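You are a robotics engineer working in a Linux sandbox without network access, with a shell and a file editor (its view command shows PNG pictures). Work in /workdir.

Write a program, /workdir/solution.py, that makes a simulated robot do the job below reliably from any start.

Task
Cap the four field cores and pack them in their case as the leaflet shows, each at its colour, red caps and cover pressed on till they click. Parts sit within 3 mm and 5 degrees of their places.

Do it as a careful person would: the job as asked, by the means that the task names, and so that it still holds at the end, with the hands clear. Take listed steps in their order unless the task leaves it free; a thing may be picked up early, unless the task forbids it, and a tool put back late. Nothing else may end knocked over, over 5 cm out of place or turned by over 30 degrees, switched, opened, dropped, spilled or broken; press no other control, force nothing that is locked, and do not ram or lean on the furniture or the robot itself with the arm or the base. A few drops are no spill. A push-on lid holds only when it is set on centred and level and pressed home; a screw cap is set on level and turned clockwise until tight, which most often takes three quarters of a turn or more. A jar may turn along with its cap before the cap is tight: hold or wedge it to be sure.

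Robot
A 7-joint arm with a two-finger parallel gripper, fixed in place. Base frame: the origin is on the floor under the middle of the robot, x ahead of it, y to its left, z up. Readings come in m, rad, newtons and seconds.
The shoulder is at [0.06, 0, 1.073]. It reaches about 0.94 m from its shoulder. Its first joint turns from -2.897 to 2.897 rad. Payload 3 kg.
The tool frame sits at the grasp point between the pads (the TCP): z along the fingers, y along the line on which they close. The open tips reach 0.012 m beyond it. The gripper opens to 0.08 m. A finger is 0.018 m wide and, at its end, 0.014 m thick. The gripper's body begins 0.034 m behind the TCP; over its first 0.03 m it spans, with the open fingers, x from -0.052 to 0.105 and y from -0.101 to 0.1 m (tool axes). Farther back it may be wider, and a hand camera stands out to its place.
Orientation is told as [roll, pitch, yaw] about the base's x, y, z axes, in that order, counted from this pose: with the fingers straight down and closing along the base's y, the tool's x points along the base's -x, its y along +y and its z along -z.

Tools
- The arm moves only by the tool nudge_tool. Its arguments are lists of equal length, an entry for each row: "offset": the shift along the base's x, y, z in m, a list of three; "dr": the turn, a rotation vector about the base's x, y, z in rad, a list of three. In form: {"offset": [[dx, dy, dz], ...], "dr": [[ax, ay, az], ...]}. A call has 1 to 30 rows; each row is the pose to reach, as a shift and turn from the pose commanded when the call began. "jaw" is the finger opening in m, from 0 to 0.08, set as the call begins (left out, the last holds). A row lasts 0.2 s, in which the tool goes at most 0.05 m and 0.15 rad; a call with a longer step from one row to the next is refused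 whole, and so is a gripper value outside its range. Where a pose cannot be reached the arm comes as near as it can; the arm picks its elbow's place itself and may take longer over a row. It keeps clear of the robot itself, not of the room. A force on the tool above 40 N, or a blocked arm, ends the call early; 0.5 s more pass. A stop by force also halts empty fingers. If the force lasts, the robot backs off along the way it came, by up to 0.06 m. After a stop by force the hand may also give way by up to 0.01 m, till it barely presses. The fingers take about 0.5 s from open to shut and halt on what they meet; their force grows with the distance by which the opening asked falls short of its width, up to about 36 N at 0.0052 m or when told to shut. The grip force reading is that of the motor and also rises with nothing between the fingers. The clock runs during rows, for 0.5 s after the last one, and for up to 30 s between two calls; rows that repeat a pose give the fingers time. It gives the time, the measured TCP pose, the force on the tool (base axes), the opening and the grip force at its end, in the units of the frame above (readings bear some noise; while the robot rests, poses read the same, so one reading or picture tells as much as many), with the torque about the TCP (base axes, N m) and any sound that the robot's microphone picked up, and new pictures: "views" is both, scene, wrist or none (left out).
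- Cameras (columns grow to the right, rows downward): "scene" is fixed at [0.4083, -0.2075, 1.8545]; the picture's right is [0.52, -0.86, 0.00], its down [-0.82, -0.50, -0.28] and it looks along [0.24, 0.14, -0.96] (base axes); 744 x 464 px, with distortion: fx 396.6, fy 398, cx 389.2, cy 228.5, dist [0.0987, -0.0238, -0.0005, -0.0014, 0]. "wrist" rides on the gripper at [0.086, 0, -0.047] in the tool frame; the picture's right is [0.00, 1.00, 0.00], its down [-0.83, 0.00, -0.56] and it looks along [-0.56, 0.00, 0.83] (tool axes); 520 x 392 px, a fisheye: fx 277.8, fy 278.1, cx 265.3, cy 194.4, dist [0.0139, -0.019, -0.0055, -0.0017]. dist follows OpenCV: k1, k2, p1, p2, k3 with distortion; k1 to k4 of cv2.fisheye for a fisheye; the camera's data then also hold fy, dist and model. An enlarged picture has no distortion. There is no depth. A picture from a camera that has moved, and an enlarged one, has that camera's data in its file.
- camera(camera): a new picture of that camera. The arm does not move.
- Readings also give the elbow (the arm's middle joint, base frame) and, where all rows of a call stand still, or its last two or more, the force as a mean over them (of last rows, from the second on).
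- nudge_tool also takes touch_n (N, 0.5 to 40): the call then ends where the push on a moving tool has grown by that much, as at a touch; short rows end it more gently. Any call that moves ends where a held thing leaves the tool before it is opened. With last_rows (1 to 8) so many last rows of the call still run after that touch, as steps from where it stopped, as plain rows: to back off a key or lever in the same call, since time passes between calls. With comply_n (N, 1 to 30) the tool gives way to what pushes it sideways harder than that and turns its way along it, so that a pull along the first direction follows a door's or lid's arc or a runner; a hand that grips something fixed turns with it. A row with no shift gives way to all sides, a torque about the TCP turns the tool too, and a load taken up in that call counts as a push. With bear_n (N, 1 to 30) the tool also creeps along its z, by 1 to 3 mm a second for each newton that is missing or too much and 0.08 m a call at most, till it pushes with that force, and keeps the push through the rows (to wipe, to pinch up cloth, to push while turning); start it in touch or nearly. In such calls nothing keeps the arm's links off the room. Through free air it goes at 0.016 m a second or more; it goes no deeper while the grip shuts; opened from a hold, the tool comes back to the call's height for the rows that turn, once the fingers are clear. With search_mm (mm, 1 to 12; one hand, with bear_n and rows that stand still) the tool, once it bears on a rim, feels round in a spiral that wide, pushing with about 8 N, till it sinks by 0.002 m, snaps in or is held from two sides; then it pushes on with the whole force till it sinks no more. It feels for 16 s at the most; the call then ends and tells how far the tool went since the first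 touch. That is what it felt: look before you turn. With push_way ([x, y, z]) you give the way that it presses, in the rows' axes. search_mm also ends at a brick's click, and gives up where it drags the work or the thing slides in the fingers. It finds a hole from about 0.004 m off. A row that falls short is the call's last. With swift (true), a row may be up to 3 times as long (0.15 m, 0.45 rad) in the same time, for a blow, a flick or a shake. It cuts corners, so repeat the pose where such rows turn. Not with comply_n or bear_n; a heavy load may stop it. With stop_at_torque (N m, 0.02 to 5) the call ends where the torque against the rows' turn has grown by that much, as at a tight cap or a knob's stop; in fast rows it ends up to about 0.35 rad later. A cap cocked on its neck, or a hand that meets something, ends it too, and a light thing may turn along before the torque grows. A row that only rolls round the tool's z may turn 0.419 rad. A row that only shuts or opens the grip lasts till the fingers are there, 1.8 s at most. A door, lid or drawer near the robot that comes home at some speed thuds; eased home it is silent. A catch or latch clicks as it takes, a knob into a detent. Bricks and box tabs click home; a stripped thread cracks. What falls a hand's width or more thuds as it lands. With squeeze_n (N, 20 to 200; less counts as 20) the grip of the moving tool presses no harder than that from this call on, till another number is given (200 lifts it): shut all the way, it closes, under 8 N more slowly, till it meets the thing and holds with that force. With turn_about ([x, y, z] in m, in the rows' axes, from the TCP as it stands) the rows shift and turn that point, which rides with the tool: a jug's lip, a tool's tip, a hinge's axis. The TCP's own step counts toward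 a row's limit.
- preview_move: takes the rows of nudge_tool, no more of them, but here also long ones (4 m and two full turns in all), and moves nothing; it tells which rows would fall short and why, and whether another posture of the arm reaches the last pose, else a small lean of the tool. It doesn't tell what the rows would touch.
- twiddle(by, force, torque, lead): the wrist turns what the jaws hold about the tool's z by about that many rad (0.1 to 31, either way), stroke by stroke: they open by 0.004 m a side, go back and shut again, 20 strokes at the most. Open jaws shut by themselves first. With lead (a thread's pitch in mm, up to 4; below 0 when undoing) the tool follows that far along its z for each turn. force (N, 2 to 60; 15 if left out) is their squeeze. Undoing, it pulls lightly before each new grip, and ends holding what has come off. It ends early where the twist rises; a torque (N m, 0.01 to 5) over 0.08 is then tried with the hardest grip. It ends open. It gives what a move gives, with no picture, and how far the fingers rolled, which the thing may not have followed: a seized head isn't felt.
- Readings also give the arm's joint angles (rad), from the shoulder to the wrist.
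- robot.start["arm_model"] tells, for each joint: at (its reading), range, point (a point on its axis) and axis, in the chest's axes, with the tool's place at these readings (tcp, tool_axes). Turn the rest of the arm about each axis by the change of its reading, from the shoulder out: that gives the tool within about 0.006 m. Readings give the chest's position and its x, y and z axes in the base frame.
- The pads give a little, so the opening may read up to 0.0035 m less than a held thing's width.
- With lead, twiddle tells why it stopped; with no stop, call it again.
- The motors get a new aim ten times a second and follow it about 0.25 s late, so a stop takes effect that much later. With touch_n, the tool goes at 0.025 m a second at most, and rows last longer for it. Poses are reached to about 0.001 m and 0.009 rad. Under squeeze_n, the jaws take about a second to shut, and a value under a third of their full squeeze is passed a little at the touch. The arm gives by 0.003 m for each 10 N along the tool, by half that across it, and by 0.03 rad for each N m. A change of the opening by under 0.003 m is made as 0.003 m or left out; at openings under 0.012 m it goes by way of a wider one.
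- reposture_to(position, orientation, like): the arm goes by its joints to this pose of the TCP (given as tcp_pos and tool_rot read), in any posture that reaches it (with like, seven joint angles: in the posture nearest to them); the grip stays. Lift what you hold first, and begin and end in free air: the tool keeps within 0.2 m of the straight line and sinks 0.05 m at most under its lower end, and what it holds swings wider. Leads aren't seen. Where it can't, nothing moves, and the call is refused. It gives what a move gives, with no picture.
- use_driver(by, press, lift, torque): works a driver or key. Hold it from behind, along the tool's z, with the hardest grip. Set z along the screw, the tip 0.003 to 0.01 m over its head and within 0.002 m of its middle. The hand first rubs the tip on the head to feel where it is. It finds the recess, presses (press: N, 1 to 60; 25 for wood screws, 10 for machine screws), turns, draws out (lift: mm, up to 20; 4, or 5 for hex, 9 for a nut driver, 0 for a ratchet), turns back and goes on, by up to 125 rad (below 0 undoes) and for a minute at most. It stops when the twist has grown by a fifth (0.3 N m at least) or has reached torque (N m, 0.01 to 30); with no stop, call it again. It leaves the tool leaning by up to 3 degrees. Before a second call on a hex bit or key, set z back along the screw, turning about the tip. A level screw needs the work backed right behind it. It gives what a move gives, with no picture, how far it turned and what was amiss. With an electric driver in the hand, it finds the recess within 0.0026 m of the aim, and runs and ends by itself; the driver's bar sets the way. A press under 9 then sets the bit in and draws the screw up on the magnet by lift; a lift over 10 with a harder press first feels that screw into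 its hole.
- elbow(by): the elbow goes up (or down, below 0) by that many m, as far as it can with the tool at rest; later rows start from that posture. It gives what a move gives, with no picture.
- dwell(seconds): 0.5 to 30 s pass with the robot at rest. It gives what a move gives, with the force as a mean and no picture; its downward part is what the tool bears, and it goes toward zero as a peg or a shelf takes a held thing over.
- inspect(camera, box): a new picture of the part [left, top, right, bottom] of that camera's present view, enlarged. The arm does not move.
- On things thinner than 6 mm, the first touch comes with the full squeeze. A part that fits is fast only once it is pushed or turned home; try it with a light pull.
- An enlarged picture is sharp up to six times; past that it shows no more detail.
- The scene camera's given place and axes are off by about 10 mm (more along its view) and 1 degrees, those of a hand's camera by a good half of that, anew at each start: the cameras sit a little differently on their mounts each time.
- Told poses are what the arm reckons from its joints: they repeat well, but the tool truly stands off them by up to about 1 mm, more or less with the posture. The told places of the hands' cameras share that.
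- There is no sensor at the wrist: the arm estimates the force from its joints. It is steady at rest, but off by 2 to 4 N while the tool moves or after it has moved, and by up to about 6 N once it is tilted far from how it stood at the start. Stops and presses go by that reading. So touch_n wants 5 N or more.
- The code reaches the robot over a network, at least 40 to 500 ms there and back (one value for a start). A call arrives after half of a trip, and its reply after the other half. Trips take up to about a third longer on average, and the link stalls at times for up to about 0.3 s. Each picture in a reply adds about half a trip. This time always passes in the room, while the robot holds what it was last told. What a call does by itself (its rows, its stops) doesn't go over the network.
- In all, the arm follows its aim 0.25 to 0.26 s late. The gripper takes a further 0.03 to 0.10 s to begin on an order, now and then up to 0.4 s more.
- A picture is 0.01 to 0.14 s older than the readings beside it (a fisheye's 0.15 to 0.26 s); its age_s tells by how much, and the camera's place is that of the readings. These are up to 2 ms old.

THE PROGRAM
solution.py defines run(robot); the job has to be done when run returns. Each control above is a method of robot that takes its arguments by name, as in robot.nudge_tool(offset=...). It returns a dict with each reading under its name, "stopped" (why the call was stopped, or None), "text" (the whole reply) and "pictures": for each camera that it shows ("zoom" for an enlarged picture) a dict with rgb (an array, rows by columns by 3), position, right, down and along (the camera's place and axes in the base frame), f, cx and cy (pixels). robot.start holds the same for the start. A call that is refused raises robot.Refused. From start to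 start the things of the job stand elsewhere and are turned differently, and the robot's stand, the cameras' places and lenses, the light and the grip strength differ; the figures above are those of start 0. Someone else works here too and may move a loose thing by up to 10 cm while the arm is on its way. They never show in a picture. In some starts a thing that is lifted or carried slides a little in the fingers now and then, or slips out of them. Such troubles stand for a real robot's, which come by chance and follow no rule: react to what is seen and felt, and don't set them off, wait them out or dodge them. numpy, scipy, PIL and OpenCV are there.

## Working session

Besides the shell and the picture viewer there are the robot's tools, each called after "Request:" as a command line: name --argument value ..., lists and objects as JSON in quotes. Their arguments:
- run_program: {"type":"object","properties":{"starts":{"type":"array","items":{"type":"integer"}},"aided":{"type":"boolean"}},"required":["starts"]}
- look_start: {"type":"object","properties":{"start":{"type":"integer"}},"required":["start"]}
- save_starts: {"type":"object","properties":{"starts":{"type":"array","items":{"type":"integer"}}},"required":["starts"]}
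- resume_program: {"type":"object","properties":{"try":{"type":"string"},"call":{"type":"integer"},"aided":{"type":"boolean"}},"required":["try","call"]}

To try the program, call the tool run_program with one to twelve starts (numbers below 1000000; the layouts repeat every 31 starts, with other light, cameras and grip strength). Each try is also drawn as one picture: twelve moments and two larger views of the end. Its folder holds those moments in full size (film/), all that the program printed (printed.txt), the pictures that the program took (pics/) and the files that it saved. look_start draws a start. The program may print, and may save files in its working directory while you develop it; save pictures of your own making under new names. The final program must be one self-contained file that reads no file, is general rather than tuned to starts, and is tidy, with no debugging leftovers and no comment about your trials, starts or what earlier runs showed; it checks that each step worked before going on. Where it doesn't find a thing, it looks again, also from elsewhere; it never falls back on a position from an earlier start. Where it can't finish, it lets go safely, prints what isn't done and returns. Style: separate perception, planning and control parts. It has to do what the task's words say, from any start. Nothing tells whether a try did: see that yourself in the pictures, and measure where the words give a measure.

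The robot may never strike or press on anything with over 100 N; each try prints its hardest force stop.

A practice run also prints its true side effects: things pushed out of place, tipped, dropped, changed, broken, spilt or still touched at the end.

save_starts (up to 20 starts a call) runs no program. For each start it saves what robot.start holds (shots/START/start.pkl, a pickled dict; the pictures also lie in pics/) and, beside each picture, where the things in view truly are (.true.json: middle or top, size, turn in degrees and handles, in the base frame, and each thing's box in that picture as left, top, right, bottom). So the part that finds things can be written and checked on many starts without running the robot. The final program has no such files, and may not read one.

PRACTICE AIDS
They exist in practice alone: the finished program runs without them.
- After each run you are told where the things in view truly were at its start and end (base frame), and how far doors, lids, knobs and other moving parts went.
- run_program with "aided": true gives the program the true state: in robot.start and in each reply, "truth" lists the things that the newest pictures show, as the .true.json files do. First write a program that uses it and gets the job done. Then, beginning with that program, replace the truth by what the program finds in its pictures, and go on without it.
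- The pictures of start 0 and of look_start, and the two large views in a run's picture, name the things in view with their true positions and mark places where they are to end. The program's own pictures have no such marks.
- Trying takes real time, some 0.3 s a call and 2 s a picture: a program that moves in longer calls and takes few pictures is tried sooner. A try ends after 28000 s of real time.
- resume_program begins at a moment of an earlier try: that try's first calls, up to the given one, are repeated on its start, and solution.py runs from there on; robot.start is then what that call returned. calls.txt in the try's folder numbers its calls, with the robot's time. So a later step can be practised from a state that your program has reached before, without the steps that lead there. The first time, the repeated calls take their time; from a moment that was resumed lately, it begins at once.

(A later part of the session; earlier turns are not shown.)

```bash
cd /workdir; cat src/g_stance.py src/h_plan.py
```

```text
# ======================================================================================
# Planning: stances of the hand
# A stance is (x, y, z, lean about x, lean about y, yaw). Its yaw is not wrapped, so that
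# the straight way between two stances never passes the end of the last joint.
# ======================================================================================

def make_stance(p, yaw, pitch=0.0):
    """A stance; with a pitch above zero the fingers point toward the camera's side."""
    p, yaw, pitch = np.asarray(p, float), np.asarray(yaw, float), np.asarray(pitch, float)
    columns = np.broadcast_arrays(p[..., 0], p[..., 1], p[..., 2],
                                  -pitch * np.sin(yaw), pitch * np.cos(yaw), yaw)
    return np.stack(columns, -1)


def shifted(stance, shift):
    return stance + np.concatenate([shift, np.zeros_like(shift)], -1)


def hand_pose(stance):
    lean = stance[..., 3:] * (1, 1, 0)
    return Pose(stance[..., :3], turn(lean) @ turn(stance[..., 5:] * Z) @ DOWN)


def stance_of(hand, near_yaw):
    lean = swing(-Z, hand.axes[:, 2])
    yaw = Pose(hand.p, turn(-lean) @ hand.axes @ DOWN).yaw
    return np.array([*hand.p, *lean[:2], near_yaw + wrap(yaw - near_yaw)])


def bearing_of(p):
    return np.arctan2(p[..., 1] - SHOULDER[1], p[..., 0] - SHOULDER[0])


def range_of(p):
    return np.hypot(p[..., 0] - SHOULDER[0], p[..., 1] - SHOULDER[1])


def slack(stance):
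    """How much farther the arm could stretch at a stance; far below zero past the last joint."""
    hand = hand_pose(stance)
    along = hand.axes[..., 2]
    to_flange = hand.p - WRIST_DROP * along - SHOULDER
    axial = (to_flange * along).sum(-1)
    across = np.sqrt(np.maximum((to_flange ** 2).sum(-1) - axial ** 2, 0))
    roll = stance[..., 5] - bearing_of(hand.p)
    usable = (roll >= ROLL_RANGE[0]) & (roll <= ROLL_RANGE[1]) & (range_of(hand.p) > 0.27)
    return np.where(usable, ARM_SPAN - np.hypot(axial, across - WRIST_OFFSET), -1.0)


def viewing_stance(target, yaw, distance, pitch=0.0):
    """The stance from which the hand camera looks straight at a point."""
    axes = hand_pose(make_stance(np.zeros(3), yaw, pitch)).axes
    return make_stance(target - axes @ (CAMERA_AT + distance * CAMERA_ALONG), yaw, pitch)


def with_yaw_in_range(stance):
    """The same pose, with its yaw as near as can be to the middle of the last joint's range."""
    middle = bearing_of(stance) + np.mean(ROLL_RANGE)
    return np.concatenate([stance[..., :5], (middle + wrap(stance[..., 5] - middle))[..., None]], -1)


def within_reach(stance, margin=0.01):
    """A stance, brought toward the arm's middle range till the arm reaches it."""
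    stance = with_yaw_in_range(stance)
    bearing = bearing_of(stance)
    stance[5] = bearing + np.clip(stance[5] - bearing, ROLL_RANGE[0] + 0.01, ROLL_RANGE[1] - 0.01)
    ways = shifted(stance, np.linspace(0, 1, 40)[:, None] * (0.5 - range_of(stance)) * heading(bearing))
    return ways[(slack(ways) > margin).argmax()]


# ======================================================================================
# Planning: room for the hand, grasps, places and routes
# ======================================================================================

TIGHT = 0.005       # less room than this round the hand is avoided where that can be done


@functools.lru_cache(maxsize=None)
def hand_skin(jaw):
    """Points on the hand, in the tool frame; denser toward the finger tips."""
    return np.concatenate([box_points(low, high, 0.006 - 0.13 * min(high[2], 0))
                           for low, high in (*finger_boxes(jaw), *HAND_BOXES)])


def room(stances, points, bodies, table, enough=0.02):
    """For each stance, the least distance of the points to the bodies, and to the table for
    those behind the fingers; far below zero where the arm does not reach."""
    least = np.full(len(stances), -1.0)
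    reached = slack(stances) > 0.002
    if reached.any():
        cloud = hand_pose(stances[reached]).out(points)
        distance = np.where(points[:, 2] < -0.035, cloud[..., 2] - table, enough)
        low, high = cloud.min((0, 1)) - enough, cloud.max((0, 1)) + enough
        for body in bodies:
            corners = body.skin(1)
            if (corners.max(0) > low).all() and (corners.min(0) < high).all():
                near = cloud[..., 2] < corners[:, 2].max() + enough
                distance[near] = np.minimum(distance[near], body.distance(cloud[near]))
        least[reached] = np.minimum(distance.min(1), enough)
    return least


def opening(kind, margin):
    return min(JAW_OPEN, 2 * kind.radius + 2 * margin)


def best_of(stances, rooms, cost, what):
    """The stance with the most room, less its cost."""
    best = np.argmax(rooms - cost)
    note("best", what, stances[best], rooms[best]) #D
    if rooms[best] < -0.002:
        raise Setback(f"there is no room to {what}")
    return stances[best]


def near_joint_end(stances):
    roll = stances[:, 5] - bearing_of(stances)
    return (roll < ROLL_RANGE[0] + 0.15) | (roll > ROLL_RANGE[1] - 0.15)


@dataclass
class Grasp:
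    stance: np.ndarray
    room: float
    direct: bool        # whether the part can go to its seat in this grasp


def grasp_yaws(part):
    return part.pose.yaw + (np.array([0, np.pi]) if part.kind is COVER else spread(np.pi, np.pi / 36)[1:])


def upright_grasp(scene, part, bodies, seat, yaw_now):
    """The best grasp from straight above. A core has to end with its label to the front, so the
    room at its seat counts as well."""
    kind, lift = part.kind, (part.kind.grip - part.kind.half) * Z
    stances = with_yaw_in_range(make_stance(part.pose.p + lift, grasp_yaws(part)))
    rooms, direct = room(stances, hand_skin(opening(kind, 0.008)), bodies, scene.table), seat is not None
    cost = 0.002 * abs(stances[:, 5] - yaw_now) + 0.004 * near_joint_end(stances)
    if direct and kind is CORE:
        ends = with_yaw_in_range(make_stance(seat.p + lift, stances[:, 5] + seat.yaw - part.pose.yaw))
        both = np.minimum(rooms, room(ends, hand_skin(opening(kind, 0.004)), bodies, scene.table))
        direct = both.max() > 0.002
        rooms, cost = (both, cost + 0.004 * near_joint_end(ends)) if direct else (rooms, cost)
    best = np.argmax(rooms - cost)
    return Grasp(stances[best], rooms[best], direct)


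def leaning_grasp(scene, part, bodies, yaw_now):
    """The best grasp of a far part: the hand leans outward about the closing line, and with
    more strain also a little across it, and stays a little short of the part's middle."""
    kind = part.kind
    yaw, pitch, strain = grid(grasp_yaws(part), np.arange(0, 0.75, 0.05), (0, 0.5, 1)).T
    ahead, aside = heading(yaw), heading(yaw + np.pi / 2)
    outward = heading(bearing_of(part.pose.p))
    along, across = (np.clip(3 * axis @ outward, -1, 1)[:, None] for axis in (ahead, aside))
    lean = pitch[:, None] * np.sign(along) * ahead + strain[:, None] * across * aside * (0.1 if kind is FOOT else 0.05)
    short = strain[:, None] * (0.008 * along * ahead + 0.005 * across * aside)
    stances = with_yaw_in_range(np.column_stack([(part.pose.p - short) * (X + Y), np.cross(lean, Z)[:, :2], yaw]))
    tips = grid((-0.0095, 0.0095), np.array([-1, 1]) * (opening(kind, 0.011) / 2 + 0.014), [FINGER_TIP])
    gap = 0.0025 if kind is FOOT else kind.grip - FINGER_TIP
    stances[:, 2] = part.pose.p[2] - kind.half + gap - hand_pose(stances).out(tips)[..., 2].min(1)
    cost = (0.02 * pitch + 0.005 * strain - 0.4 * np.minimum(slack(stances), 0.01)
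            + 0.001 * abs(stances[:, 5] - yaw_now) + 0.004 * near_joint_end(stances))
    rooms = room(stances, hand_skin(opening(kind, 0.011)), bodies, scene.table)
    best = np.argmax(np.minimum(rooms, 0.012) - cost * (rooms > TIGHT) + (rooms > TIGHT))
    return Grasp(stances[best], rooms[best], False)


def plan_grasp(scene, part, seat, yaw_now, ignored=None):
    bodies = scene.bodies(part, ignored)
    grasp = upright_grasp(scene, part, bodies, seat, yaw_now)
    if grasp.room < TIGHT:
        leaning = leaning_grasp(scene, part, bodies, yaw_now)
        grasp = leaning if leaning.room > grasp.room + 0.003 else grasp
    note("grasp", part.kind.name, grasp.stance, grasp.room, grasp.direct) #D
    return grasp


def find_blocker(scene, part, yaw_now):
    """The loose thing that keeps the hand from a part, and the space that it has to leave."""
    others = sorted((other for other in scene.loose if other is not part),
                    key=lambda other: other.bodies()[0].distance(part.pose.p))
    for other in others[:3]:
        grasp = plan_grasp(scene, part, None, yaw_now, other)
        if grasp.room > 2 * TIGHT:
            hand = hand_pose(grasp.stance)
            return other, [box(hand, *corners) for corners in (*HAND_BOXES, *finger_boxes(JAW_OPEN))]
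    return None, []


def stance_for(held, pose, near_yaw):
    """The stance that brings a held part to a pose."""
    return stance_of(pose @ held.inverse(), near_yaw)


def placements(scene, kind, held, poses):
    """The stances that bring a held part to each of some poses, and the room just over each."""
    stances = with_yaw_in_range(np.array([stance_for(held, poses[i], 0.0) for i in range(len(poses.p))]))
    return stances, room(shifted(stances, 0.004 * Z), hand_skin(opening(kind, 0.004)), scene.bodies(), scene.table)


def plan_seating(scene, kind, held, seat):
    """The stance in which to seat a held part; the camera likes to look along the row."""
    yaws = {CORE: [0.0], COVER: [0.0, np.pi]}.get(kind, spread(np.pi, np.pi / 24)[1:])
    stances, rooms = placements(scene, kind, held, seat.moved(grid([0], [0], [0], [0], [0], yaws)))
    cost = 0.002 * (abs(wrap(stances[:, 5] - scene.case.yaw - np.pi)) + near_joint_end(stances))
    return best_of(stances, np.minimum(rooms, 0.008), cost, f"seat a {kind.name}")


def plan_parking(scene, kind, held, pose, keep_out=()):
    """The stance in which to set a held part on a free spot of the table, in easy reach."""
    ground = cv2.convexHull(np.float32(scene.ground)[:, :2].copy())
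    spots = grid(pose.p[0] + spread(0.36, 0.015), pose.p[1] + spread(0.36, 0.015), [scene.table + kind.half])
    spots = spots[(range_of(spots) < (0.81 if kind is COVER else 0.77)) & (range_of(spots) > 0.4)]
    spots = spots[[cv2.pointPolygonTest(ground, tuple(spot[:2]), True) > -0.005 for spot in spots]]
    skin = np.concatenate([body.skin(0.025) for body in bodies_of(kind, Pose.level(np.zeros(3), pose.yaw))])
    free = np.min([body.distance(spots[:, None] + skin).min(1) for body in (*scene.bodies(), *keep_out)], 0)
    merit = 6 * np.minimum(free, 0.035) - np.linalg.norm(spots - pose.p, axis=1)
    turns = np.zeros(1) if kind is COVER else spread(1.2, 0.3)
    for spot in spots[free > 0.008][np.argsort(-merit[free > 0.008])[:30]]:
        stances, rooms = placements(scene, kind, held, Pose.level(np.tile(spot, (len(turns), 1)), pose.yaw + turns))
        if rooms.max() > 0.006:
            return best_of(stances, rooms, 0.003 * abs(turns), "park")
    raise Setback(f"there is no room to set down a {kind.name}")


def plan_side_view(scene, part, bearing):
    """A stance from which the camera sees a core's side at about this bearing."""
    around, askew, height = grid(spread(0.9, 0.15), spread(0.6, 0.2), (0.16, 0.2)).T
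    yaw = bearing + around + askew + np.pi
    camera = part.pose.p + height[:, None] * (0.82 * heading(bearing + around) + Z)
    stances = with_yaw_in_range(make_stance(camera - CAMERA_AT @ np.swapaxes(turn(yaw[:, None] * Z) @ DOWN, 1, 2), yaw))
    cost = 0.01 * around ** 2 + 0.005 * askew ** 2 + 0.05 * height
    return best_of(stances, room(stances, hand_skin(JAW_OPEN), scene.bodies(), scene.table), cost, "look")


def survey_stances(case, round_number):
    """Stances that show the whole table; each round looks from a little elsewhere."""
    shift, askew = ((0, 0), (-0.1, 0.7), (0.06, -0.7))[round_number % 3]
    return [within_reach(viewing_stance(case.out([x, y + shift, 0]), case.yaw + np.pi / 2 + yaw + askew, 0.43, 0.27))
            for x, y, yaw in ((-0.36, 0.04, 0.2), (0, 0.14, 0), (0.36, 0.04, -0.2))]


def calibration_stances(case):
    """Stances round the case that differ in place, distance, yaw and pitch."""
    return [within_reach(viewing_stance(case.out([x, y, 0]), case.yaw + np.pi / 2 + yaw, distance, pitch))
            for x, y, yaw, distance, pitch in ((0.04, 0, -1.2, 0.27, 0), (-0.1, 0, 0, 0.27, 0),
                                               (0.1, 0, 0, 0.25, 0.2), (-0.03, 0, 1.57, 0.2, 0),
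                                               (0, 0.02, 1.57, 0.3, 0.3), (0, 0, 3.0, 0.27, 0.3))]


def search_stances(start):
    """High stances from which to look for the case, nearest first."""
    bearings = sorted(spread(2.2, 0.55), key=lambda b: abs(b - bearing_of(start)) + 0.6 * abs(b))
    return [make_stance(SHOULDER + 0.45 * heading(np.float64(b)) + 0.08 * Z, b, 0.15) for b in bearings]


def plan_route(scene, start, goal, points):
    """The corners of the lowest way with room all along: up, across (if need be bent toward
    the robot) and down."""
    bodies, best = scene.bodies(), (-np.inf, None)
    lowest = max(start[2], goal[2])
    for height, bend in grid(lowest + np.arange(0, max(1.1 - lowest, 0.01), 0.01), (0, 0.1)):
        a, b = (shifted(end, (height - end[2]) * Z) for end in (start, goal))
        middle = (a + b) / 2
        corners = [a, shifted(middle, -bend * heading(bearing_of(middle))), b] if bend else [a, b]
        way = np.concatenate([np.linspace(p, q, 2 + int(np.linalg.norm((q - p) * (1, 1, 1, 0.1, 0.1, 0.1)) / 0.02))
                              for p, q in zip(corners, corners[1:])])
        least = min(room(way, points, bodies, scene.table).min(),
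                    hand_pose(a).out(points)[:, 2].min() - scene.table)
        if least > best[0] + 1e-4:
            best = (least, corners)
        if least > 0.018:
            break
    note("route", best[0], best[1][0][2], len(best[1])) #D
    return [*best[1], goal]
```

```bash
cd /workdir; cat src/m_arm.py src/p_job.py; cat dev/tail.py dev/n.sh dev/off.py
```

```text
# ======================================================================================
# Control
# ======================================================================================

class Arm:
    """Moves the hand, takes its pictures and keeps its last readings."""

    def __init__(self, robot):
        self.robot = robot
        self.mount = np.zeros(6)
        self.snaps = 0
        self.take_readings(robot.start, 0.0)

    def take_readings(self, reply, near_yaw):
        roll, pitch, yaw = reply["tool_rot"]
        self.hand = Pose(np.array(reply["tcp_pos"], float),
                         turn(yaw * Z) @ turn(pitch * Y) @ turn(roll * X) @ DOWN)
        self.stance = stance_of(self.hand, near_yaw)
        self.width = reply["width"]
        self.force = np.array(reply.get("mean force") or reply["wrist_force"], float)
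        self.listen(reply)

    def listen(self, reply):
        self.snaps += any(word in str(reply.get("heard")) for word in ("snap", "click"))

    def send(self, stances, **options):
        """One call through these stances, counted from where the hand stands. True if it ran
        to its end."""
        hands = hand_pose(np.asarray(stances))
        reply = self.robot.nudge_tool(
            offset=(hands.p - self.hand.p).tolist(),
            dr=[turn_vector(axes @ self.hand.axes.T).tolist() for axes in hands.axes], **options)
        self.take_readings(reply, (self.stance[5] + stances[-1][5]) / 2)
        return not reply["stopped"]

    def go(self, goal, step=0.045, **options):
        """Go straight to a stance, easing in and out. True unless something stopped the hand."""
        change = goal - self.stance
        rows = int(np.ceil(1.5 * max(np.linalg.norm(change[:3]) / step,
                                     (abs(change[5]) + np.hypot(*change[3:5])) / 0.14, 0.1)))
        t = np.minimum(np.arange(1, rows + 2) / rows, 1)
        way = self.stance + (t * t * (3 - 2 * t))[:, None] * change
        size = 30 if abs(change[5]) < 2.7 else 20
        return all(self.send(part, **options) for part in np.array_split(way, -(-len(way) // size)))

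    def rise(self, height, **options):
        return self.go(shifted(self.stance, height * Z), step=0.025, **options)

    def feel_toward(self, goal, step, force, **options):
        """Go slowly to a stance. True if the hand got there without a touch."""
        rows = int(np.ceil(np.linalg.norm((goal - self.stance)[:3]) / step)) + 1
        way = np.linspace(self.stance, goal, rows + 1)[1:]
        return all(self.send(part, touch_n=force, **options) for part in np.array_split(way, -(-rows // 30)))

    def set_jaw(self, jaw, **options):
        self.send([self.stance] * 4, jaw=float(jaw), **options)

    def bear(self, force, rows, **options):
        """Press straight down with a force."""
        self.send([self.stance] * rows, bear_n=force, push_way=[0, 0, -1], **options)

    def look(self, window=None):
        """A picture from the hand camera, whole or a window enlarged, with the hand masked."""
        if window is None:
            reply = self.robot.camera(camera="wrist")
        else:
            reply = self.robot.inspect(camera="wrist", box=list(window))
        self.listen(reply)
        view = View(reply["pictures"]["wrist" if window is None else "zoom"], self.mount)
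        view.clear = view.without([box(self.hand, np.subtract(low, 0.001), np.add(high, 0.001))
                                   for low, high in (*finger_boxes(self.width), HAND_BOXES[0])])
        return view


# ======================================================================================
# The job
# ======================================================================================

NEAR_WINDOW, WIDE_WINDOW = (115, 90, 415, 390), (100, 35, 430, 365)
HOVER = 0.022       # height of a part over its rim while it is measured
ATTEMPTS = 8


class Packer:
    """Joins perception, planning and control into the steps of the leaflet."""

    def __init__(self, robot):
        self.arm = Arm(robot)
        self.scene = None
        self.kind = None        # the sort of the part in the hand
        self.held = None        # and its pose in the tool frame
        self.surveys = 0

    # Getting to know the table

    def search_case(self):
        arm = self.arm
        arm.rise(max(1.12 - arm.stance[2], 0))
        for stance in search_stances(arm.stance):
            arm.go(stance)
            case = find_case(arm.look())
            if case:
                arm.go(survey_stances(case, 0)[1])
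                view = arm.look()
                case = find_case(view)
            if case:
                return case, view
        raise Stuck("the case is nowhere to be seen")

    def set_up(self):
        """Find the case, learn how the camera sits on the hand, and find the parts."""
        arm = self.arm
        for _ in range(3):
            case, first = self.search_case()
            views = [first]
            for stance in (*survey_stances(case, 0)[::2], *calibration_stances(case)):
                arm.go(stance)
                views.append(arm.look())
            try:
                fit = calibrate(views, case)
                break
            except Setback as setback:
                print(f"Looking again: {setback}.")
        else:
            raise Stuck("the case could not be measured")
        note("calibrated", fit.pose.p, fit.pose.yaw, fit.mount, fit.support) #D
        arm.mount = fit.mount
        self.scene = Scene(fit.pose, *read_case(views, fit.pose))
        for view in views:
            self.scene.update(view)

    def observe(self, stance):
        self.travel(stance)
        self.scene.update(self.arm.look())

    def survey(self):
        self.surveys += 1
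        for stance in survey_stances(self.scene.case, self.surveys):
            self.observe(stance)

    # Moving

    def holds(self):
        return abs(self.arm.width - 2 * self.kind.radius) < 0.0045

    def check_grip(self):
        if self.kind and not self.holds():
            kind, self.kind = self.kind, None
            self.arm.set_jaw(JAW_OPEN)
            raise Setback(f"a {kind.name} slipped out of the fingers")

    def travel(self, goal):
        arm = self.arm
        points = hand_skin(JAW_OPEN)
        if self.kind:
            points = np.concatenate([points, *[body.skin() for body in bodies_of(self.kind, self.held)]])
        for corner in plan_route(self.scene, arm.stance, goal, points):
            if np.linalg.norm(corner - arm.stance) > 0.002:
                arrived = arm.go(corner, step=0.035 if self.kind else 0.045)
                self.check_grip()
                if not arrived:
                    raise Setback("the hand was stopped on its way")

    # Taking a part

    def choose(self, kind, well):
        """The part for a place: the nearest cap, or the core of the well's colour."""
        scene = self.scene
        for _ in range(8):
            parts = sorted((part for part in scene.of_kind(kind) if part.misses < 2),
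                           key=lambda part: range_of(part.pose.p))
            if kind is CORE:
                parts = [part for want in (well, None) for part in parts if part.side.well(scene.tags) == want]
            if not parts:
                self.survey()
                continue
            if kind is not CORE:
                return parts[0]
            bearing, sure = parts[0].side.label()
            note("label", parts[0].pose.p, parts[0].side.well(scene.tags), bearing, sure) #D
            if sure and parts[0].side.well(scene.tags) == well:
                return parts[0]
            self.observe(plan_side_view(scene, parts[0], bearing))
        raise Setback(f"no fitting {kind.name} is to be seen")

    def grasp_for(self, part, seat):
        if part.kind is CORE:
            part.pose = Pose.level(part.pose.p, part.side.label()[0] + np.pi / 2)
        return plan_grasp(self.scene, part, seat, self.arm.stance[5])

    def approach(self, part, seat):
        """Come over a part, look at it once more, and give the grasp."""
        kind = part.kind
        height = 0.085 if kind is COVER else 2 * kind.half - kind.grip + 0.065
        self.observe(within_reach(shifted(self.grasp_for(part, seat).stance, height * Z), 0.003))
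        if part.misses or part not in self.scene.loose:
            part.misses = 2
            raise Setback(f"a {kind.name} is not where it was")
        grasp = self.grasp_for(part, seat)
        if grasp.room < -0.002:
            raise Setback(f"there is no room to take a {kind.name}")
        over = shifted(grasp.stance, height * Z)
        if np.linalg.norm(over - self.arm.stance) > 0.02:
            self.travel(over)
        return grasp

    def make_room(self, part):
        """If a loose thing keeps the hand from a part, set that thing aside."""
        if self.grasp_for(part, None).room < TIGHT:
            other, keep_out = find_blocker(self.scene, part, self.arm.stance[5])
            if other:
                self.take(other, self.approach(other, None))
                self.park(keep_out)

    def take(self, part, grasp):
        arm, kind = self.arm, part.kind
        arm.go(shifted(grasp.stance, 0.032 * Z), jaw=opening(kind, 0.008 if grasp.direct else 0.011))
        if not arm.feel_toward(grasp.stance, 0.004, 7) and arm.stance[2] > grasp.stance[2] + 0.003:
            arm.rise(0.06, jaw=JAW_OPEN)
            raise Setback(f"the fingers met something over a {kind.name}")
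        arm.set_jaw(0, squeeze_n=kind.squeeze)
        self.kind, self.held = kind, arm.hand.inverse() @ part.pose
        note("took", self.held.p, arm.width) #D
        self.held.p[1] = 0
        if not self.holds():
            self.let_go()
            raise Setback(f"the fingers missed a {kind.name}")
        self.scene.loose.remove(part)

    def let_go(self):
        self.arm.set_jaw(opening(self.kind, 0.004))
        self.kind = None
        self.arm.rise(0.035)
        self.arm.rise(0.03, jaw=JAW_OPEN)

    def park(self, keep_out=()):
        """Set the held part down on a free spot."""
        arm, kind = self.arm, self.kind
        stance = plan_parking(self.scene, kind, self.held, arm.hand @ self.held, keep_out)
        self.travel(shifted(stance, 0.014 * Z))
        arm.feel_toward(shifted(stance, -0.002 * Z), 0.002, 5)
        part = Part(kind, Pose.level([*(arm.hand @ self.held).p[:2], self.scene.table + kind.half],
                                     (arm.hand @ self.held).yaw))
        self.let_go()
        self.scene.loose.append(part)

    # Seating a part

    def align(self, well, yaw):
        """Measure the held part and the case in one picture till the part hangs over its seat.
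        Gives the seat."""
        arm, scene, kind = self.arm, self.scene, self.kind
        for _ in range(4):
            view = arm.look(NEAR_WINDOW)
            pose = measure_held(view, kind, arm.hand @ self.held)
            if pose is None or pose.tilt > 0.3:
                raise Setback(f"a {kind.name} sits badly in the fingers")
            self.held = arm.hand.inverse() @ pose
            case = scene.case
            if kind is not COVER:
                stacks = [body for part in scene.seated for body in part.bodies()]
                case = measure_case(view, case, stacks + bodies_of(kind, pose))
            seat = case @ scene.case.inverse() @ scene.seat(kind, well, yaw)
            over = shifted(stance_for(self.held, seat, arm.stance[5]), (kind.rim - kind.seat + HOVER) * Z)
            change = over - arm.stance
            note("align", change) #D
            if np.linalg.norm(change[:3]) < 0.004 and np.linalg.norm(change[3:]) < 0.05:
                return seat
            arm.go(over)
            self.check_grip()
        raise Setback(f"a {kind.name} does not keep still in the fingers")

    def insert(self, seat):
        """Lower the held part into its seat, feeling for the hole if it meets the rim."""
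        arm, kind = self.arm, self.kind
        home = stance_for(self.held, seat, arm.stance[5])
        over = shifted(home, (kind.rim - kind.seat + 0.005) * Z)
        arm.go(over, step=0.01)
        if np.linalg.norm((over - arm.stance)[:2]) > 0.0003:
            arm.go(over)
        self.check_grip()
        arm.feel_toward(shifted(home, -0.003 * Z), 0.002, 6)
        note("touch", (arm.stance - home), arm.force) #D
        if arm.stance[2] > home[2] + 0.0045:
            self.check_grip()
            arm.bear(8, 5, search_mm=4)
            note("search", (arm.stance - home), arm.force) #D
        self.check_grip()
        return arm.stance[2] < home[2] + 0.0045

    def press(self, snaps):
        """Press the held part till it has clicked."""
        arm = self.arm
        for force in (24, 30):
            arm.bear(force, 8)
            note("press", arm.stance, arm.force, arm.snaps - snaps) #D
            arm.rise(0.0003 * max(arm.force[2] - 3, 0))
            if arm.snaps > snaps:
                return True
        return False

    def seat(self, well):
        arm, scene, kind = self.arm, self.scene, self.kind
        stance = plan_seating(scene, kind, self.held, scene.seat(kind, well))
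        yaw = (hand_pose(stance) @ self.held).yaw - scene.case.yaw
        over = shifted(stance, (kind.rim - kind.seat + HOVER) * Z)
        self.travel(over)
        snaps = arm.snaps
        for _ in range(3):
            seat = self.align(well, yaw)
            if self.insert(seat) and (not kind.snaps or self.press(snaps)):
                break
            arm.go(shifted(arm.stance, (over[2] - arm.stance[2]) * Z), step=0.01)
            self.check_grip()
        else:
            raise Setback(f"a {kind.name} does not go home")
        self.let_go()
        pose = measure_seated(arm.look(WIDE_WINDOW), kind, seat)
        if pose is None or np.linalg.norm(pose.p - seat.p) > 0.003 or pose.tilt > 0.07:
            raise Setback(f"a {kind.name} does not sit right")
        scene.seated.append(Part(kind, seat))

    def install(self, kind, well):
        for _ in range(ATTEMPTS):
            try:
                if self.kind:
                    self.park()
                part = self.choose(kind, well)
                self.make_room(part)
                grasp = self.approach(part, self.scene.seat(kind, well))
                self.take(part, grasp)
                if grasp.direct:
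                    return self.seat(well)
            except Setback as setback:
                note("SETBACK", setback) #D
                print(f"Trying again: {setback}.")
        raise Stuck(f"a {kind.name} could not be put in its place")

    def withdraw(self):
        """Let go safely of whatever is held, and take the hand clear."""
        if self.kind:
            try:
                self.park()
            except Setback:
                pass
        self.arm.rise(max(1.0 - self.arm.stance[2], 0))


def run(robot):
    packer = Packer(robot)
    steps = [(kind, well) for kind in (FOOT, CORE, CAP) for well in (3, 2, 1, 0)] + [(COVER, None)]
    try:
        packer.set_up()
        while steps:
            packer.install(*steps[0])
            steps.pop(0)
        print("The case is packed.")
    except (Stuck, robot.Refused) as reason:
        left = ", ".join(kind.name + ("" if well is None else f" {well + 1}") for kind, well in steps)
        print(f"Stopped: {reason}. Not done: {left}.")
    packer.withdraw()


import pickle, time, traceback
_run = run
class Spy:
    def __init__(s, r): s.r = r; s.start = r.start; s.Refused = r.Refused; s.log = []; s.n = 0; s.last = r.start
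    def __getattr__(s, k):
        def f(**kw):
            x = getattr(s.r, k)(**kw); s.n += 1
            if 'tcp_pos' in x: s.last = x
            opts = {a: b for a, b in kw.items() if a not in ('offset', 'dr', 'camera', 'push_way')}
            if k == 'nudge_tool':
                note(f"#{s.n} t{x['time']:.0f}", len(kw['offset']), opts, '->', x['tcp_pos'], np.round(x['tool_rot'], 3), 'w', x['width'], 'F', np.round(x['wrist_force'], 0), x.get('heard') or '', x['stopped'] or '')
            else:
                note(f"#{s.n}", k, 'pic', len(s.log), x.get('heard') or '')
            if x.get('pictures'):
                p = dict(list(x['pictures'].values())[0]); p['rgb'] = cv2.imencode('.png', p['rgb'])[1]
                s.log.append(dict(pic=p, hand=(ARMS[0].hand.p, ARMS[0].hand.axes), width=ARMS[0].width, mount=ARMS[0].mount, n=s.n))
            return x
        return f
ARMS = []
_init = Arm.__init__
def _spy_init(self, robot): _init(self, robot); ARMS[:] = [self]
Arm.__init__ = _spy_init
def run(robot):
    spy = Spy(robot); t0 = time.process_time()
    try: _run(spy)
    except Exception: note(traceback.format_exc()); print(traceback.format_exc()[-600:])
    note('cpu', time.process_time() - t0)
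    open('notes.txt', 'w').write('\n'.join(NOTES))
    pickle.dump(spy.log, open('log.pkl', 'wb'))
#!/bin/bash
# n.sh RUN_start : the notes without detector chatter
grep -vE '^(confirm|face|leaflet) ' /workdir/runs/$1/notes.txt | sed 's/  */ /g; s/\[ /[/g; s/ \]/]/g' | cut -c1-${2:-230}
import sys; sys.path.insert(0,'/workdir')
from sol import *
import pickle,json,time,glob
np.set_printoptions(precision=4,suppress=True,linewidth=170)
STARTS=[0,1,3,6,8,11,18,23,26,30]
def truth(s):
    out=[]
    for c in ('scene','wrist'):
        for x in json.load(open(f'/workdir/shots/{s}/pics/000_{c}.true.json'))['things']:
            if not any(x['name']==y['name'] and np.allclose(x['centre'],y['centre']) for y in out): out.append(x)
    return out
def mkview(e,mount=np.zeros(6)):
    v=View(e['pic'],mount); h=Pose(*e['hand'])
    v.clear=v.without([box(h,np.subtract(low,0.002),np.add(high,0.002)) for low,high in finger_boxes(e['width'])])
    v.hand=h
    return v
def load(s,run='010'):
    log=pickle.load(open(f'/workdir/runs/{run}_start{s}/log.pkl','rb'))
    return [mkview(e) for e in log]
def draw(v,shape,pose,img=None,col=(0,255,0),k=2):
    img=cv2.resize(v.rgb,None,fx=k,fy=k,interpolation=cv2.INTER_CUBIC) if img is None else img
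    for e in shape(pose.into(v.camera.p)):
        for p in v.project(pose.out(e.points[e.valid])):
            cv2.circle(img,tuple(int(round(x)) for x in (p+.5)*k-.5),0,col,-1)
    return img
def save(ims,cols=3,name='/tmp/m.png'):
    h=max(i.shape[0] for i in ims); w=max(i.shape[1] for i in ims); r=-(-len(ims)//cols)
    W=np.zeros((h*r,w*cols,3),np.uint8)
    for k,i in enumerate(ims): W[k//cols*h:k//cols*h+i.shape[0],k%cols*w:k%cols*w+i.shape[1]]=i
    cv2.imwrite(name,W[...,::-1])
```

View /workdir/start0/pics/000_scene.png

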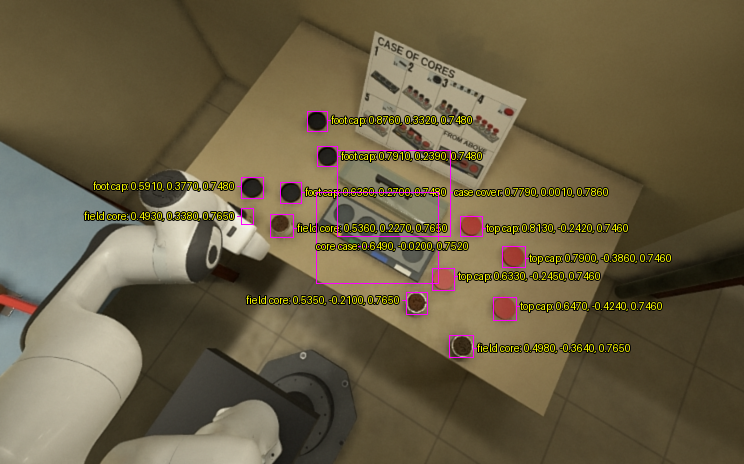

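```bash
cd /workdir; dev/n.sh 011_start19 200 | sed -n 20,110p; ls runs/011_start19 runs/011_start19/pics | head -60
```

```text
#20 t39 21 {} -> [0.5715 0.0251 0.9533] [-0.001 0.304 3.004] w 0.0799 F [0. 0. -0.] 
#21 camera pic 9 
calibrated [0.5553 0.0301 0.7635] -1.5712 [0.0007 -0.0044 -0.0011 0.0044 0.0062 0.0041] 0.8474
grasp foot cap [0.5104 0.2712 0.758 -0. -0. 3.1416] 0.0195 False
grasp foot cap [0.5104 0.2712 0.758 -0. -0. 3.1416] 0.0195 True
route 0.02 0.9533 2
#22 t51 10 {} -> [0.5101 0.2715 0.9532] [0. 0. -3.142] w 0.0799 F [1. 2. -1.] 
#23 t52 6 {} -> [0.5107 0.2705 0.8209] [0. 0. -3.142] w 0.0799 F [0. 1. -0.] 
#24 camera pic 10 
grasp foot cap [0.5089 0.2701 0.758 0. -0. 3.6652] 0.02 True
route 0.02 0.8211 2
#25 t56 7 {} -> [0.5093 0.27 0.8212] [0.002 0.002 -2.619] w 0.0799 F [-0. 0. 2.] 
#26 t57 2 {} -> [0.5082 0.2705 0.821] [0.002 0.002 -2.621] w 0.0799 F [-0. 1. 2.] 
#27 t58 3 {'jaw': 0.0748} -> [0.5094 0.2705 0.7903] [-0.002 -0.002 -2.613] w 0.0749 F [1. -0. 1.] 
#28 t60 10 {'touch_n': 7} -> [0.5092 0.27 0.7584] [-0.002 -0.002 -2.613] w 0.0749 F [-1. 0. 0.] 
#29 t62 4 {'jaw': 0.0, 'squeeze_n': 24} -> [0.5092 0.2699 0.7583] [-0.002 -0.002 -2.622] w 0.0574 F [-0. 0. 1.] 
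took [-0.0002 -0.0003 0.0105] 0.0574
best seat a foot cap [0.5552 -0.0841 0.7743 0.002 -0.002 1.5664] 0.0027
route 0.02 0.8043 2
#30 t64 3 {} -> [0.5087 0.2699 0.8041] [-0.002 -0.002 -2.622] w 0.0574 F [1. 0. 0.] 
#31 t69 24 {} -> [0.5556 -0.0845 0.8042] [-0.001 0. 1.576] w 0.0574 F [2. -0. -0.] 
#32 t70 2 {} -> [0.5547 -0.0839 0.8041] [-0.002 0. 1.56] w 0.0574 F [1. 1. 1.] 
#33 inspect pic 11 
held foot cap [0.0001 -0.0002 0.0003] 0.0053 0.7077 65
case [0.0002 -0.0005 0.0007] 0.8793 232
align [0.0003 -0.0004 0.0006 0.0014 -0.0051 0.0074]
#34 t72 4 {} -> [0.5552 -0.0838 0.7873] [-0.009 -0.003 1.567] w 0.0574 F [-1. -1. 1.] 
#35 t73 2 {} -> [0.555 -0.0846 0.7883] [-0.009 -0.003 1.567] w 0.0574 F [-0. -0. 0.] 
#36 t75 10 {'touch_n': 6} -> [0.5548 -0.084 0.78] [-0.009 -0.003 1.567] w 0.0574 F [0. 2. 2.] stopped in row 7: the force on the tool changed by as much as was asked; the commanded pose now lies on th
touch [-0.0002 0.0003 0.0053 0.0016 -0.0019 -0.0004] [0.2 2.3 1.7]
#37 t80 5 {'bear_n': 8, 'search_mm': 4} -> [0.5519 -0.0835 0.7764] [-0.003 0. 1.567] w 0.0574 F [1. -0. 1.] stopped in row 5: the force on the tool passed its limit at 40 N (the readings are from afte
search [-0.0031 0.0008 0.0017 -0.0014 0.0041 -0.0004] [-0.23 0.42 8.34]
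#38 t82 4 {'jaw': 0.0668} -> [0.5519 -0.0835 0.7764] [-0.003 0. 1.567] w 0.0677 F [2. -1. 1.] 
#39 t83 4 {} -> [0.5515 -0.0835 0.8114] [-0.003 0. 1.567] w 0.0673 F [-0. 0. -0.] 
#40 t84 3 {'jaw': 0.08} -> [0.5515 -0.0827 0.8414] [-0.003 0. 1.567] w 0.0799 F [1. 1. -0.] 
#41 inspect pic 12 
seated foot cap [0.0041 -0.0015 0.0016] 0.0177 0.8068 88
SETBACK a foot cap does not sit right
grasp foot cap [0.5147 0.3925 0.758 -0. 0. 1.5708] 0.02 False
grasp foot cap [0.5147 0.3925 0.758 -0. 0. 1.5708] 0.02 True
route 0.02 0.8414 2
#42 t88 17 {} -> [0.5141 0.3919 0.8411] [-0.003 0. 1.567] w 0.0799 F [1. 0. -0.] 
#43 t89 2 {} -> [0.5154 0.3926 0.8215] [0.004 -0.003 1.576] w 0.0799 F [1. 1. 0.] 
#44 camera pic 13 
grasp foot cap [0.5155 0.3928 0.758 -0. 0. 1.5708] 0.02 True
#45 t92 3 {'jaw': 0.0748} -> [0.515 0.3926 0.7891] [0. 0.004 1.569] w 0.0749 F [-0. -0. 1.] 
#46 t94 9 {'touch_n': 7} -> [0.516 0.3928 0.7584] [0. 0.004 1.569] w 0.0749 F [0. -0. 0.] 
#47 t96 4 {'jaw': 0.0, 'squeeze_n': 24} -> [0.516 0.3927 0.7583] [0. 0.004 1.569] w 0.0578 F [0. -1. 1.] 
took [-0.0001 0.0005 0.0105] 0.0578
best seat a foot cap [0.5552 -0.084 0.7743 -0.004 0. 1.5686] 0.0028
route 0.02 0.8143 2
#48 t98 4 {} -> [0.5159 0.3931 0.8144] [0. 0.004 1.569] w 0.0578 F [1. -2. -0.] 
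#49 t103 22 {} -> [0.5554 -0.0842 0.8148] [0. 0.002 1.569] w 0.0578 F [0. 2. 2.] 
#50 t104 2 {} -> [0.5545 -0.084 0.804] [0. 0.002 1.569] w 0.0578 F [-1. -1. -1.] 
#51 inspect pic 14 
held foot cap [-0.0015 -0.0106 0.0038] 0.0628 0.6515 66
case [0.0004 -0.003 0.001] 0.864 228
align [-0.0015 0.0105 -0.0032 -0.057 0.0264 -0.0092]
#52 t105 2 {} -> [0.5538 -0.0736 0.8005] [0.024 0.058 1.559] w 0.0578 F [1. 1. 1.] 
#53 inspect pic 15 
held foot cap [-0.0027 -0.0046 0.002] 0.0609 0.6269 67
case [0.0007 -0.0027 0.0011] 0.8925 214
align [0.0025 0.0044 -0.0017 0.0066 0.0603 0.004]
#54 t106 2 {} -> [0.5561 -0.069 0.7993] [0.087 0.056 1.571] w 0.0578 F [-0. 0. 1.] 
#55 inspect pic 16 
held foot cap [-0.0003 0.0002 -0.0004] 0.0044 0.597 67
SETBACK a foot cap sits badly in the fingers
best park [0.5904 -0.2661 0.7517 -0.0243 0.0961 1.2687] 0.02
route 0.02 0.8193 2
#56 t108 2 {} -> [0.556 -0.0692 0.8189] [0.087 0.056 1.571] w 0.0578 F [0. -0. -0.] 
#57 t110 10 {} -> [0.5904 -0.2662 0.8195] [0.078 0.045 1.271] w 0.0578 F [0. 1. 0.] 
#58 t112 4 {} -> [0.5901 -0.2658 0.7654] [0.087 0.054 1.271] w 0.0578 F [1. -0. 1.] 
#59 t113 9 {'touch_n': 5} -> [0.5902 -0.2658 0.7608] [0.087 0.054 1.271] w 0.0578 F [-0. 0. 1.] stopped in row 5: the force on the tool changed by as much as was asked; the commanded pose now lies on 
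#60 t115 4 {'jaw': 0.0668} -> [0.5903 -0.2657 0.7608] [0.087 0.054 1.271] w 0.0667 F [-0. 0. 1.] 
#61 t116 4 {} -> [0.5902 -0.2661 0.7952] [0.087 0.052 1.271] w 0.0667 F [-1. -0. 2.] 
#62 t117 3 {'jaw': 0.08} -> [0.5904 -0.2662 0.8253] [0.087 0.054 1.271] w 0.0799 F [1. 1. 1.] 
grasp foot cap [0.5812 -0.2792 0.758 -0. -0. 1.7921] 0.02 False
grasp foot cap [0.5812 -0.2792 0.758 -0. -0. 1.7921] 0.02 True
route 0.02 0.8253 2
#63 t120 8 {} -> [0.5814 -0.2791 0.8258] [0.003 0.002 1.789] w 0.0799 F [0. 2. 1.] 
#64 t121 2 {} -> [0.5813 -0.2795 0.8211] [0. -0.005 1.787] w 0.0799 F [1. 1. 0.] 
#65 camera pic 17 
SETBACK a foot cap is not where it was
grasp foot cap [0.5888 -0.266 0.758 -0. -0. 1.8326] 0.02 False
grasp foot cap [0.5888 -0.266 0.758 -0. -0. 1.8326] 0.02 True
route 0.02 0.8211 2
#66 t123 2 {} -> [0.5888 -0.2653 0.8208] [-0.003 0.002 1.836] w 0.0799 F [1. -1. 0.] 
#67 t124 2 {} -> [0.5884 -0.2664 0.8208] [-0.003 0. 1.836] w 0.0799 F [0. -0. -1.] 
#68 camera pic 18 
grasp foot cap [0.5888 -0.2662 0.758 -0. -0. 1.8326] 0.02 True
#69 t126 3 {'jaw': 0.0748} -> [0.5886 -0.2659 0.7905] [0.004 -0.005 1.836] w 0.0746 F [-0. -0. -1.] 
runs/011_start19:
calls.txt
film
film.png
log.pkl
notes.txt
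pics
printed.txt
solution.py

runs/011_start19/pics:
000_scene.json
000_scene.png
000_wrist.json
000_wrist.png
003_wrist.json
003_wrist.png
006_wrist.json
006_wrist.png
008_wrist.json
008_wrist.png
011_wrist.json
011_wrist.png
013_wrist.json
013_wrist.png
016_wrist.json
016_wrist.png
018_wrist.json
018_wrist.png
021_wrist.json
021_wrist.png
023_wrist.json
023_wrist.png
026_wrist.json
026_wrist.png
030_wrist.json
030_wrist.png
042_zoom.json
042_zoom.png
052_zoom.json
052_zoom.png
056_wrist.json
056_wrist.png
065_zoom.json
065_zoom.png
067_zoom.json
067_zoom.png
069_zoom.json
069_zoom.png
081_wrist.json
081_wrist.png
085_wrist.json
085_wrist.png
093_zoom.json
093_zoom.png
095_zoom.json
095_zoom.png
103_zoom.json
103_zoom.png
105_zoom.json
```

```bash
cd /workdir; cat mont.py; python3 mont.py 2 600 runs/011_start19/pics/042_zoom.png runs/011_start19/pics/052_zoom.png runs/011_start19/pics/065_zoom.png runs/011_start19/pics/067_zoom.png; python3 -c "
import cv2;print(cv2.imread('/workdir/runs/011_start19/pics/042_zoom.png').shape)"; grep -n "search\|36\b" runs/011_start19/calls.txt | head -5 | cut -c1-400; sed -n 30,50p runs/011_start19/calls.txt | cut -c1-200
```

```text
import sys,glob
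from PIL import Image, ImageDraw
def mont(files,out,cols=4,size=None):
    ims=[Image.open(f).convert('RGB') for f in files]
    if size: ims=[im.resize((size,int(size*im.height/im.width))) for im in ims]
    w=max(i.width for i in ims); h=max(i.height for i in ims)
    rows=(len(ims)+cols-1)//cols
    W=Image.new('RGB',(w*cols,h*rows))
    for k,(im,f) in enumerate(zip(ims,files)):
        ImageDraw.Draw(im).text((3,3),f.split('/')[-1],fill=(255,255,0))
        W.paste(im,((k%cols)*w,(k//cols)*h))
    W.save(out)
if __name__=='__main__':
    cols=int(sys.argv[1]); size=int(sys.argv[2])
    mont(sys.argv[3:],'/tmp/m.png',cols,size or None)
(520, 520, 3)
36:36 74.7 s nudge_tool
76:76 136.6 s nudge_tool
77:77 136.7 s inspect
136:136 243.2 s nudge_tool
30 63.6 s nudge_tool
31 69.0 s nudge_tool
32 70.0 s nudge_tool
33 70.0 s inspect
34 71.6 s nudge_tool
35 72.6 s nudge_tool
36 74.7 s nudge_tool
37 80.0 s nudge_tool
38 81.6 s nudge_tool
39 83.0 s nudge_tool
40 84.2 s nudge_tool
41 84.3 s inspect
42 88.4 s nudge_tool
43 89.4 s nudge_tool
44 89.6 s camera
45 91.7 s nudge_tool
46 94.1 s nudge_tool
47 96.1 s nudge_tool
48 97.6 s nudge_tool
49 102.6 s nudge_tool
50 103.6 s nudge_tool
```

View /tmp/m.png

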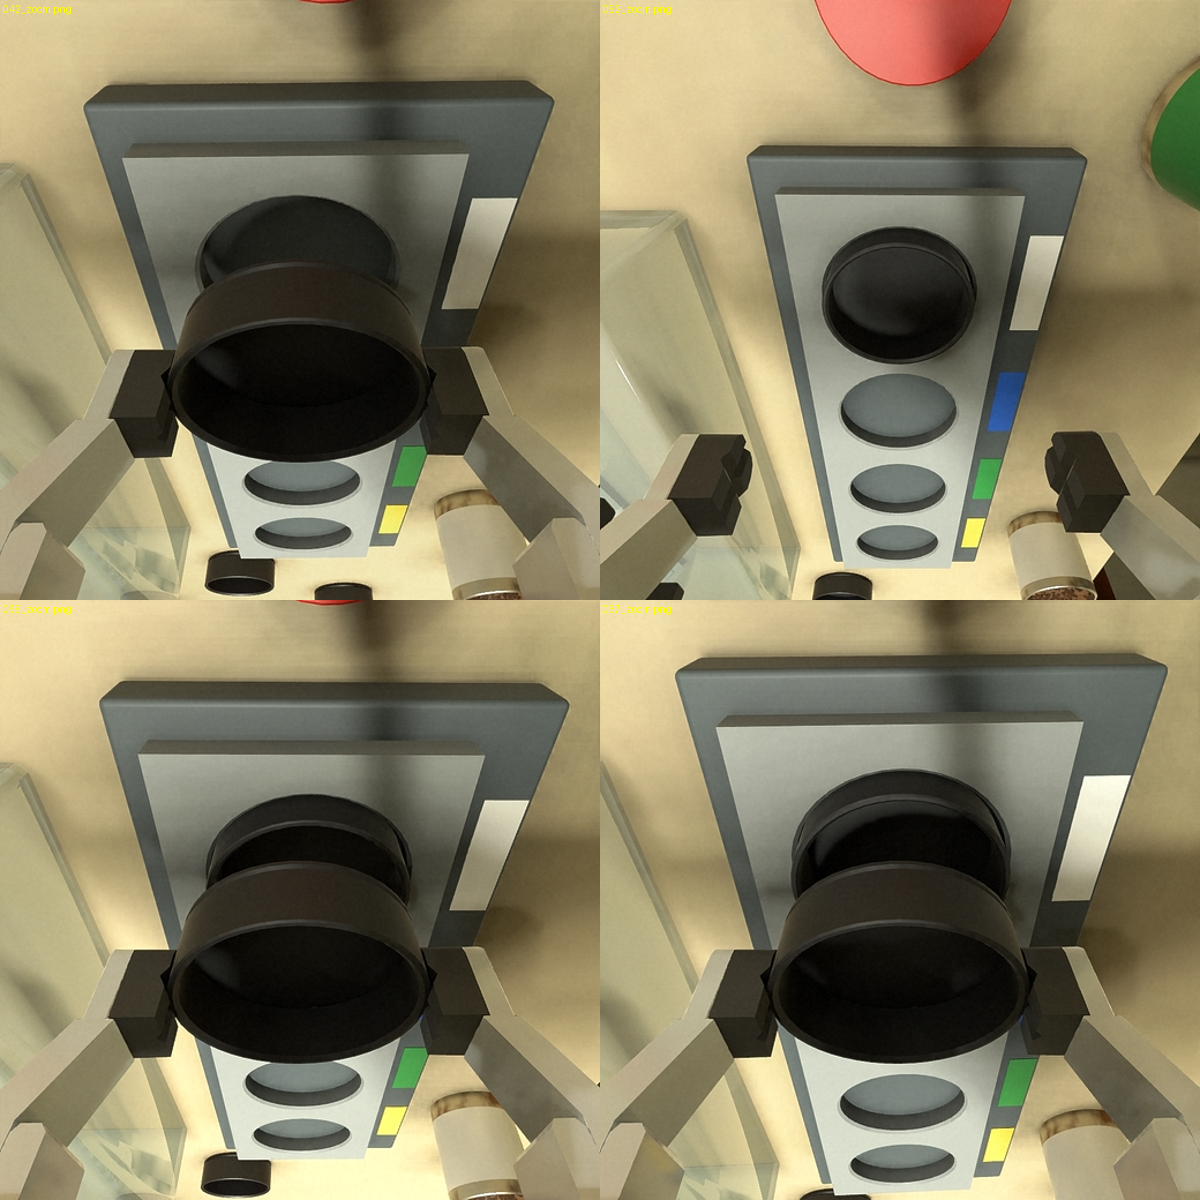

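```bash
cd /workdir; ls runs; ls runs/006*/ | head -20; sed -n 1,200p runs/006*/solution.py | cut -c1-200 | head -120
```

```text
003_start2
004_start19
005_start19
006_start19
007_start5
008_start0
008_start1
008_start11
008_start18
008_start23
008_start26
008_start3
008_start30
008_start6
008_start8
010_start0
010_start1
010_start11
010_start18
010_start23
010_start26
010_start3
010_start30
010_start6
010_start8
011_start19
calls.txt
film
film.png
log.pkl
pics
printed.txt
solution.py
import numpy as np, cv2, pickle
from scipy.spatial.transform import Rotation as Rot
DOWN = np.diag([-1.0, 1.0, -1.0])
def tool_R(rpy): return Rot.from_euler('xyz', rpy).as_matrix() @ DOWN
def Rz(a): return Rot.from_rotvec([0,0,a]).as_matrix()
def pose_R(yaw, tilt=0, tilt_dir=0):
    ax = np.array([np.sin(tilt_dir), -np.cos(tilt_dir), 0])
    return Rot.from_rotvec(ax*tilt).as_matrix() @ Rz(yaw) @ DOWN
class Arm:
    def __init__(s, robot):
        s.robot = robot; s.log=[]; s.take(robot.start)
    def take(s, r):
        if 'tcp_pos' in r:
            s.r = r; s.p = np.array(r['tcp_pos']); s.R = tool_R(r['tool_rot'])
        s.log.append(r)
        return r
    def go(s, p=None, R=None, step=0.04, astep=0.13, hold=1, **kw):
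        p = s.p if p is None else np.array(p, float); R = s.R if R is None else R
        while True:
            d = p - s.p; w = Rot.from_matrix(R @ s.R.T).as_rotvec()
            n = max(1, int(np.ceil(max(np.linalg.norm(d)/step, np.linalg.norm(w)/astep))))
            ts = [min(1,(i+1)/n) for i in range(n+hold)]
            last = len(ts) <= 30
            k = dict(kw)
            if not last: k.pop('views', None)
            ts = ts[:30]
            r = s.take(s.robot.nudge_tool(offset=[(d*t).tolist() for t in ts], dr=[(w*t).tolist() for t in ts], **k))
            if last or r['stopped']: return r
    def dump(s, name='log.pkl'):
        pickle.dump(s.log, open(name,'wb'))
def run(robot):
    a = Arm(robot)
    def say(tag,r): 
        extra=[l for l in r['text'].split('\n') if not l.startswith(('time','tcp_pos','tool_rot','wrist_','width','gripper_f','joint','elbow','chest','mean force'))]
        print(tag,r['tcp_pos'],r['tool_rot'],r['wrist_force'],r.get('mean force'),r['width'],r['gripper_force'],r['stopped'],extra,[k for k in r if k not in robot.start and not k.startswith(('joints',
    def zoom(): a.take(robot.inspect(camera='wrist',box=[115,90,415,390]))
    def pick(x,y,z,yaw):
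        a.go([a.p[0],a.p[1],.9]); a.go([x,y,.9],pose_R(yaw),jaw=.08); a.go([x,y,z+.03],pose_R(yaw),hold=2); say('down',a.go([x,y,z],pose_R(yaw),hold=2))
        say('grip',a.go(jaw=0,squeeze_n=20,hold=6)); say('lift',a.go([x,y,.9],hold=2,views='wrist')); zoom()
    def over(x,y,z,yaw):
        a.go([x,y,.9],pose_R(yaw)); a.go([x,y,z],pose_R(yaw),hold=2); say('over',a.go([x,y,z],pose_R(yaw),hold=3,views='wrist')); zoom()
    a.go([.45,.03,.85],pose_R(np.pi/2)); a.go([.45,.03,.765],hold=2)
    say('table',a.go([.45,.03,.745],step=.002,touch_n=5)); say('rest',a.take(robot.dwell(seconds=1)))
    a.go([.45,.03,.765],jaw=0,hold=4,views='wrist'); zoom()
    say('table shut',a.go([.45,.03,.745],step=.002,touch_n=5)); say('rest',a.take(robot.dwell(seconds=1)))
    W=(.5552,.144)
    pick(.5097,.2707,.7605,np.pi/2); over(*W,.795,np.pi/2)
    say('seat',a.go([*W,.77],step=.002,touch_n=5,views='wrist')); say('rest',a.take(robot.dwell(seconds=1)))
    say('open',a.go(jaw=.07,hold=3)); say('up',a.go([*W,.86],views='wrist',hold=2)); zoom()
    pick(.405,.284,.778,np.pi/2); over(*W,.82,np.pi/2)
    say('seat',a.go([*W,.79],step=.002,touch_n=5,views='wrist')); say('rest',a.take(robot.dwell(seconds=1)))
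    say('open',a.go(jaw=.07,hold=3)); say('up',a.go([*W,.89],views='wrist',hold=2)); zoom()
    pick(.5471,-.1893,.755,np.pi/2); over(*W,.835,np.pi/2)
    say('seat',a.go([*W,.805],step=.002,touch_n=5,views='wrist')); say('rest',a.take(robot.dwell(seconds=1)))
    for i in range(8):
        r=a.take(robot.nudge_tool(offset=[[0,0,-.001]]*3,dr=[[0,0,0]]*3)); say('press',r)
        if r['wrist_force'][2]>28: break
    say('open',a.go(jaw=.07,hold=3)); say('up',a.go([*W,.89],views='wrist',hold=2)); zoom()
    a.go([.689,.049,.9],jaw=.04)
    pick(.689,.049,.826,np.pi/2)
    a.go([.689,.049,.91]); a.go([.5552,.03,.91]); over(.5552,.03,.865,np.pi/2)
    say('seat',a.go([.5552,.03,.835],step=.002,touch_n=5,views='wrist')); say('rest',a.take(robot.dwell(seconds=1)))
    for i in range(12):
        r=a.take(robot.nudge_tool(offset=[[0,0,-.001]]*3,dr=[[0,0,0]]*3)); say('press',r)
        if r['wrist_force'][2]>30: break
    say('open',a.go(jaw=.05,hold=3)); say('up',a.go([.5552,.03,.95],views='wrist',hold=2)); zoom()
    a.dump()
```

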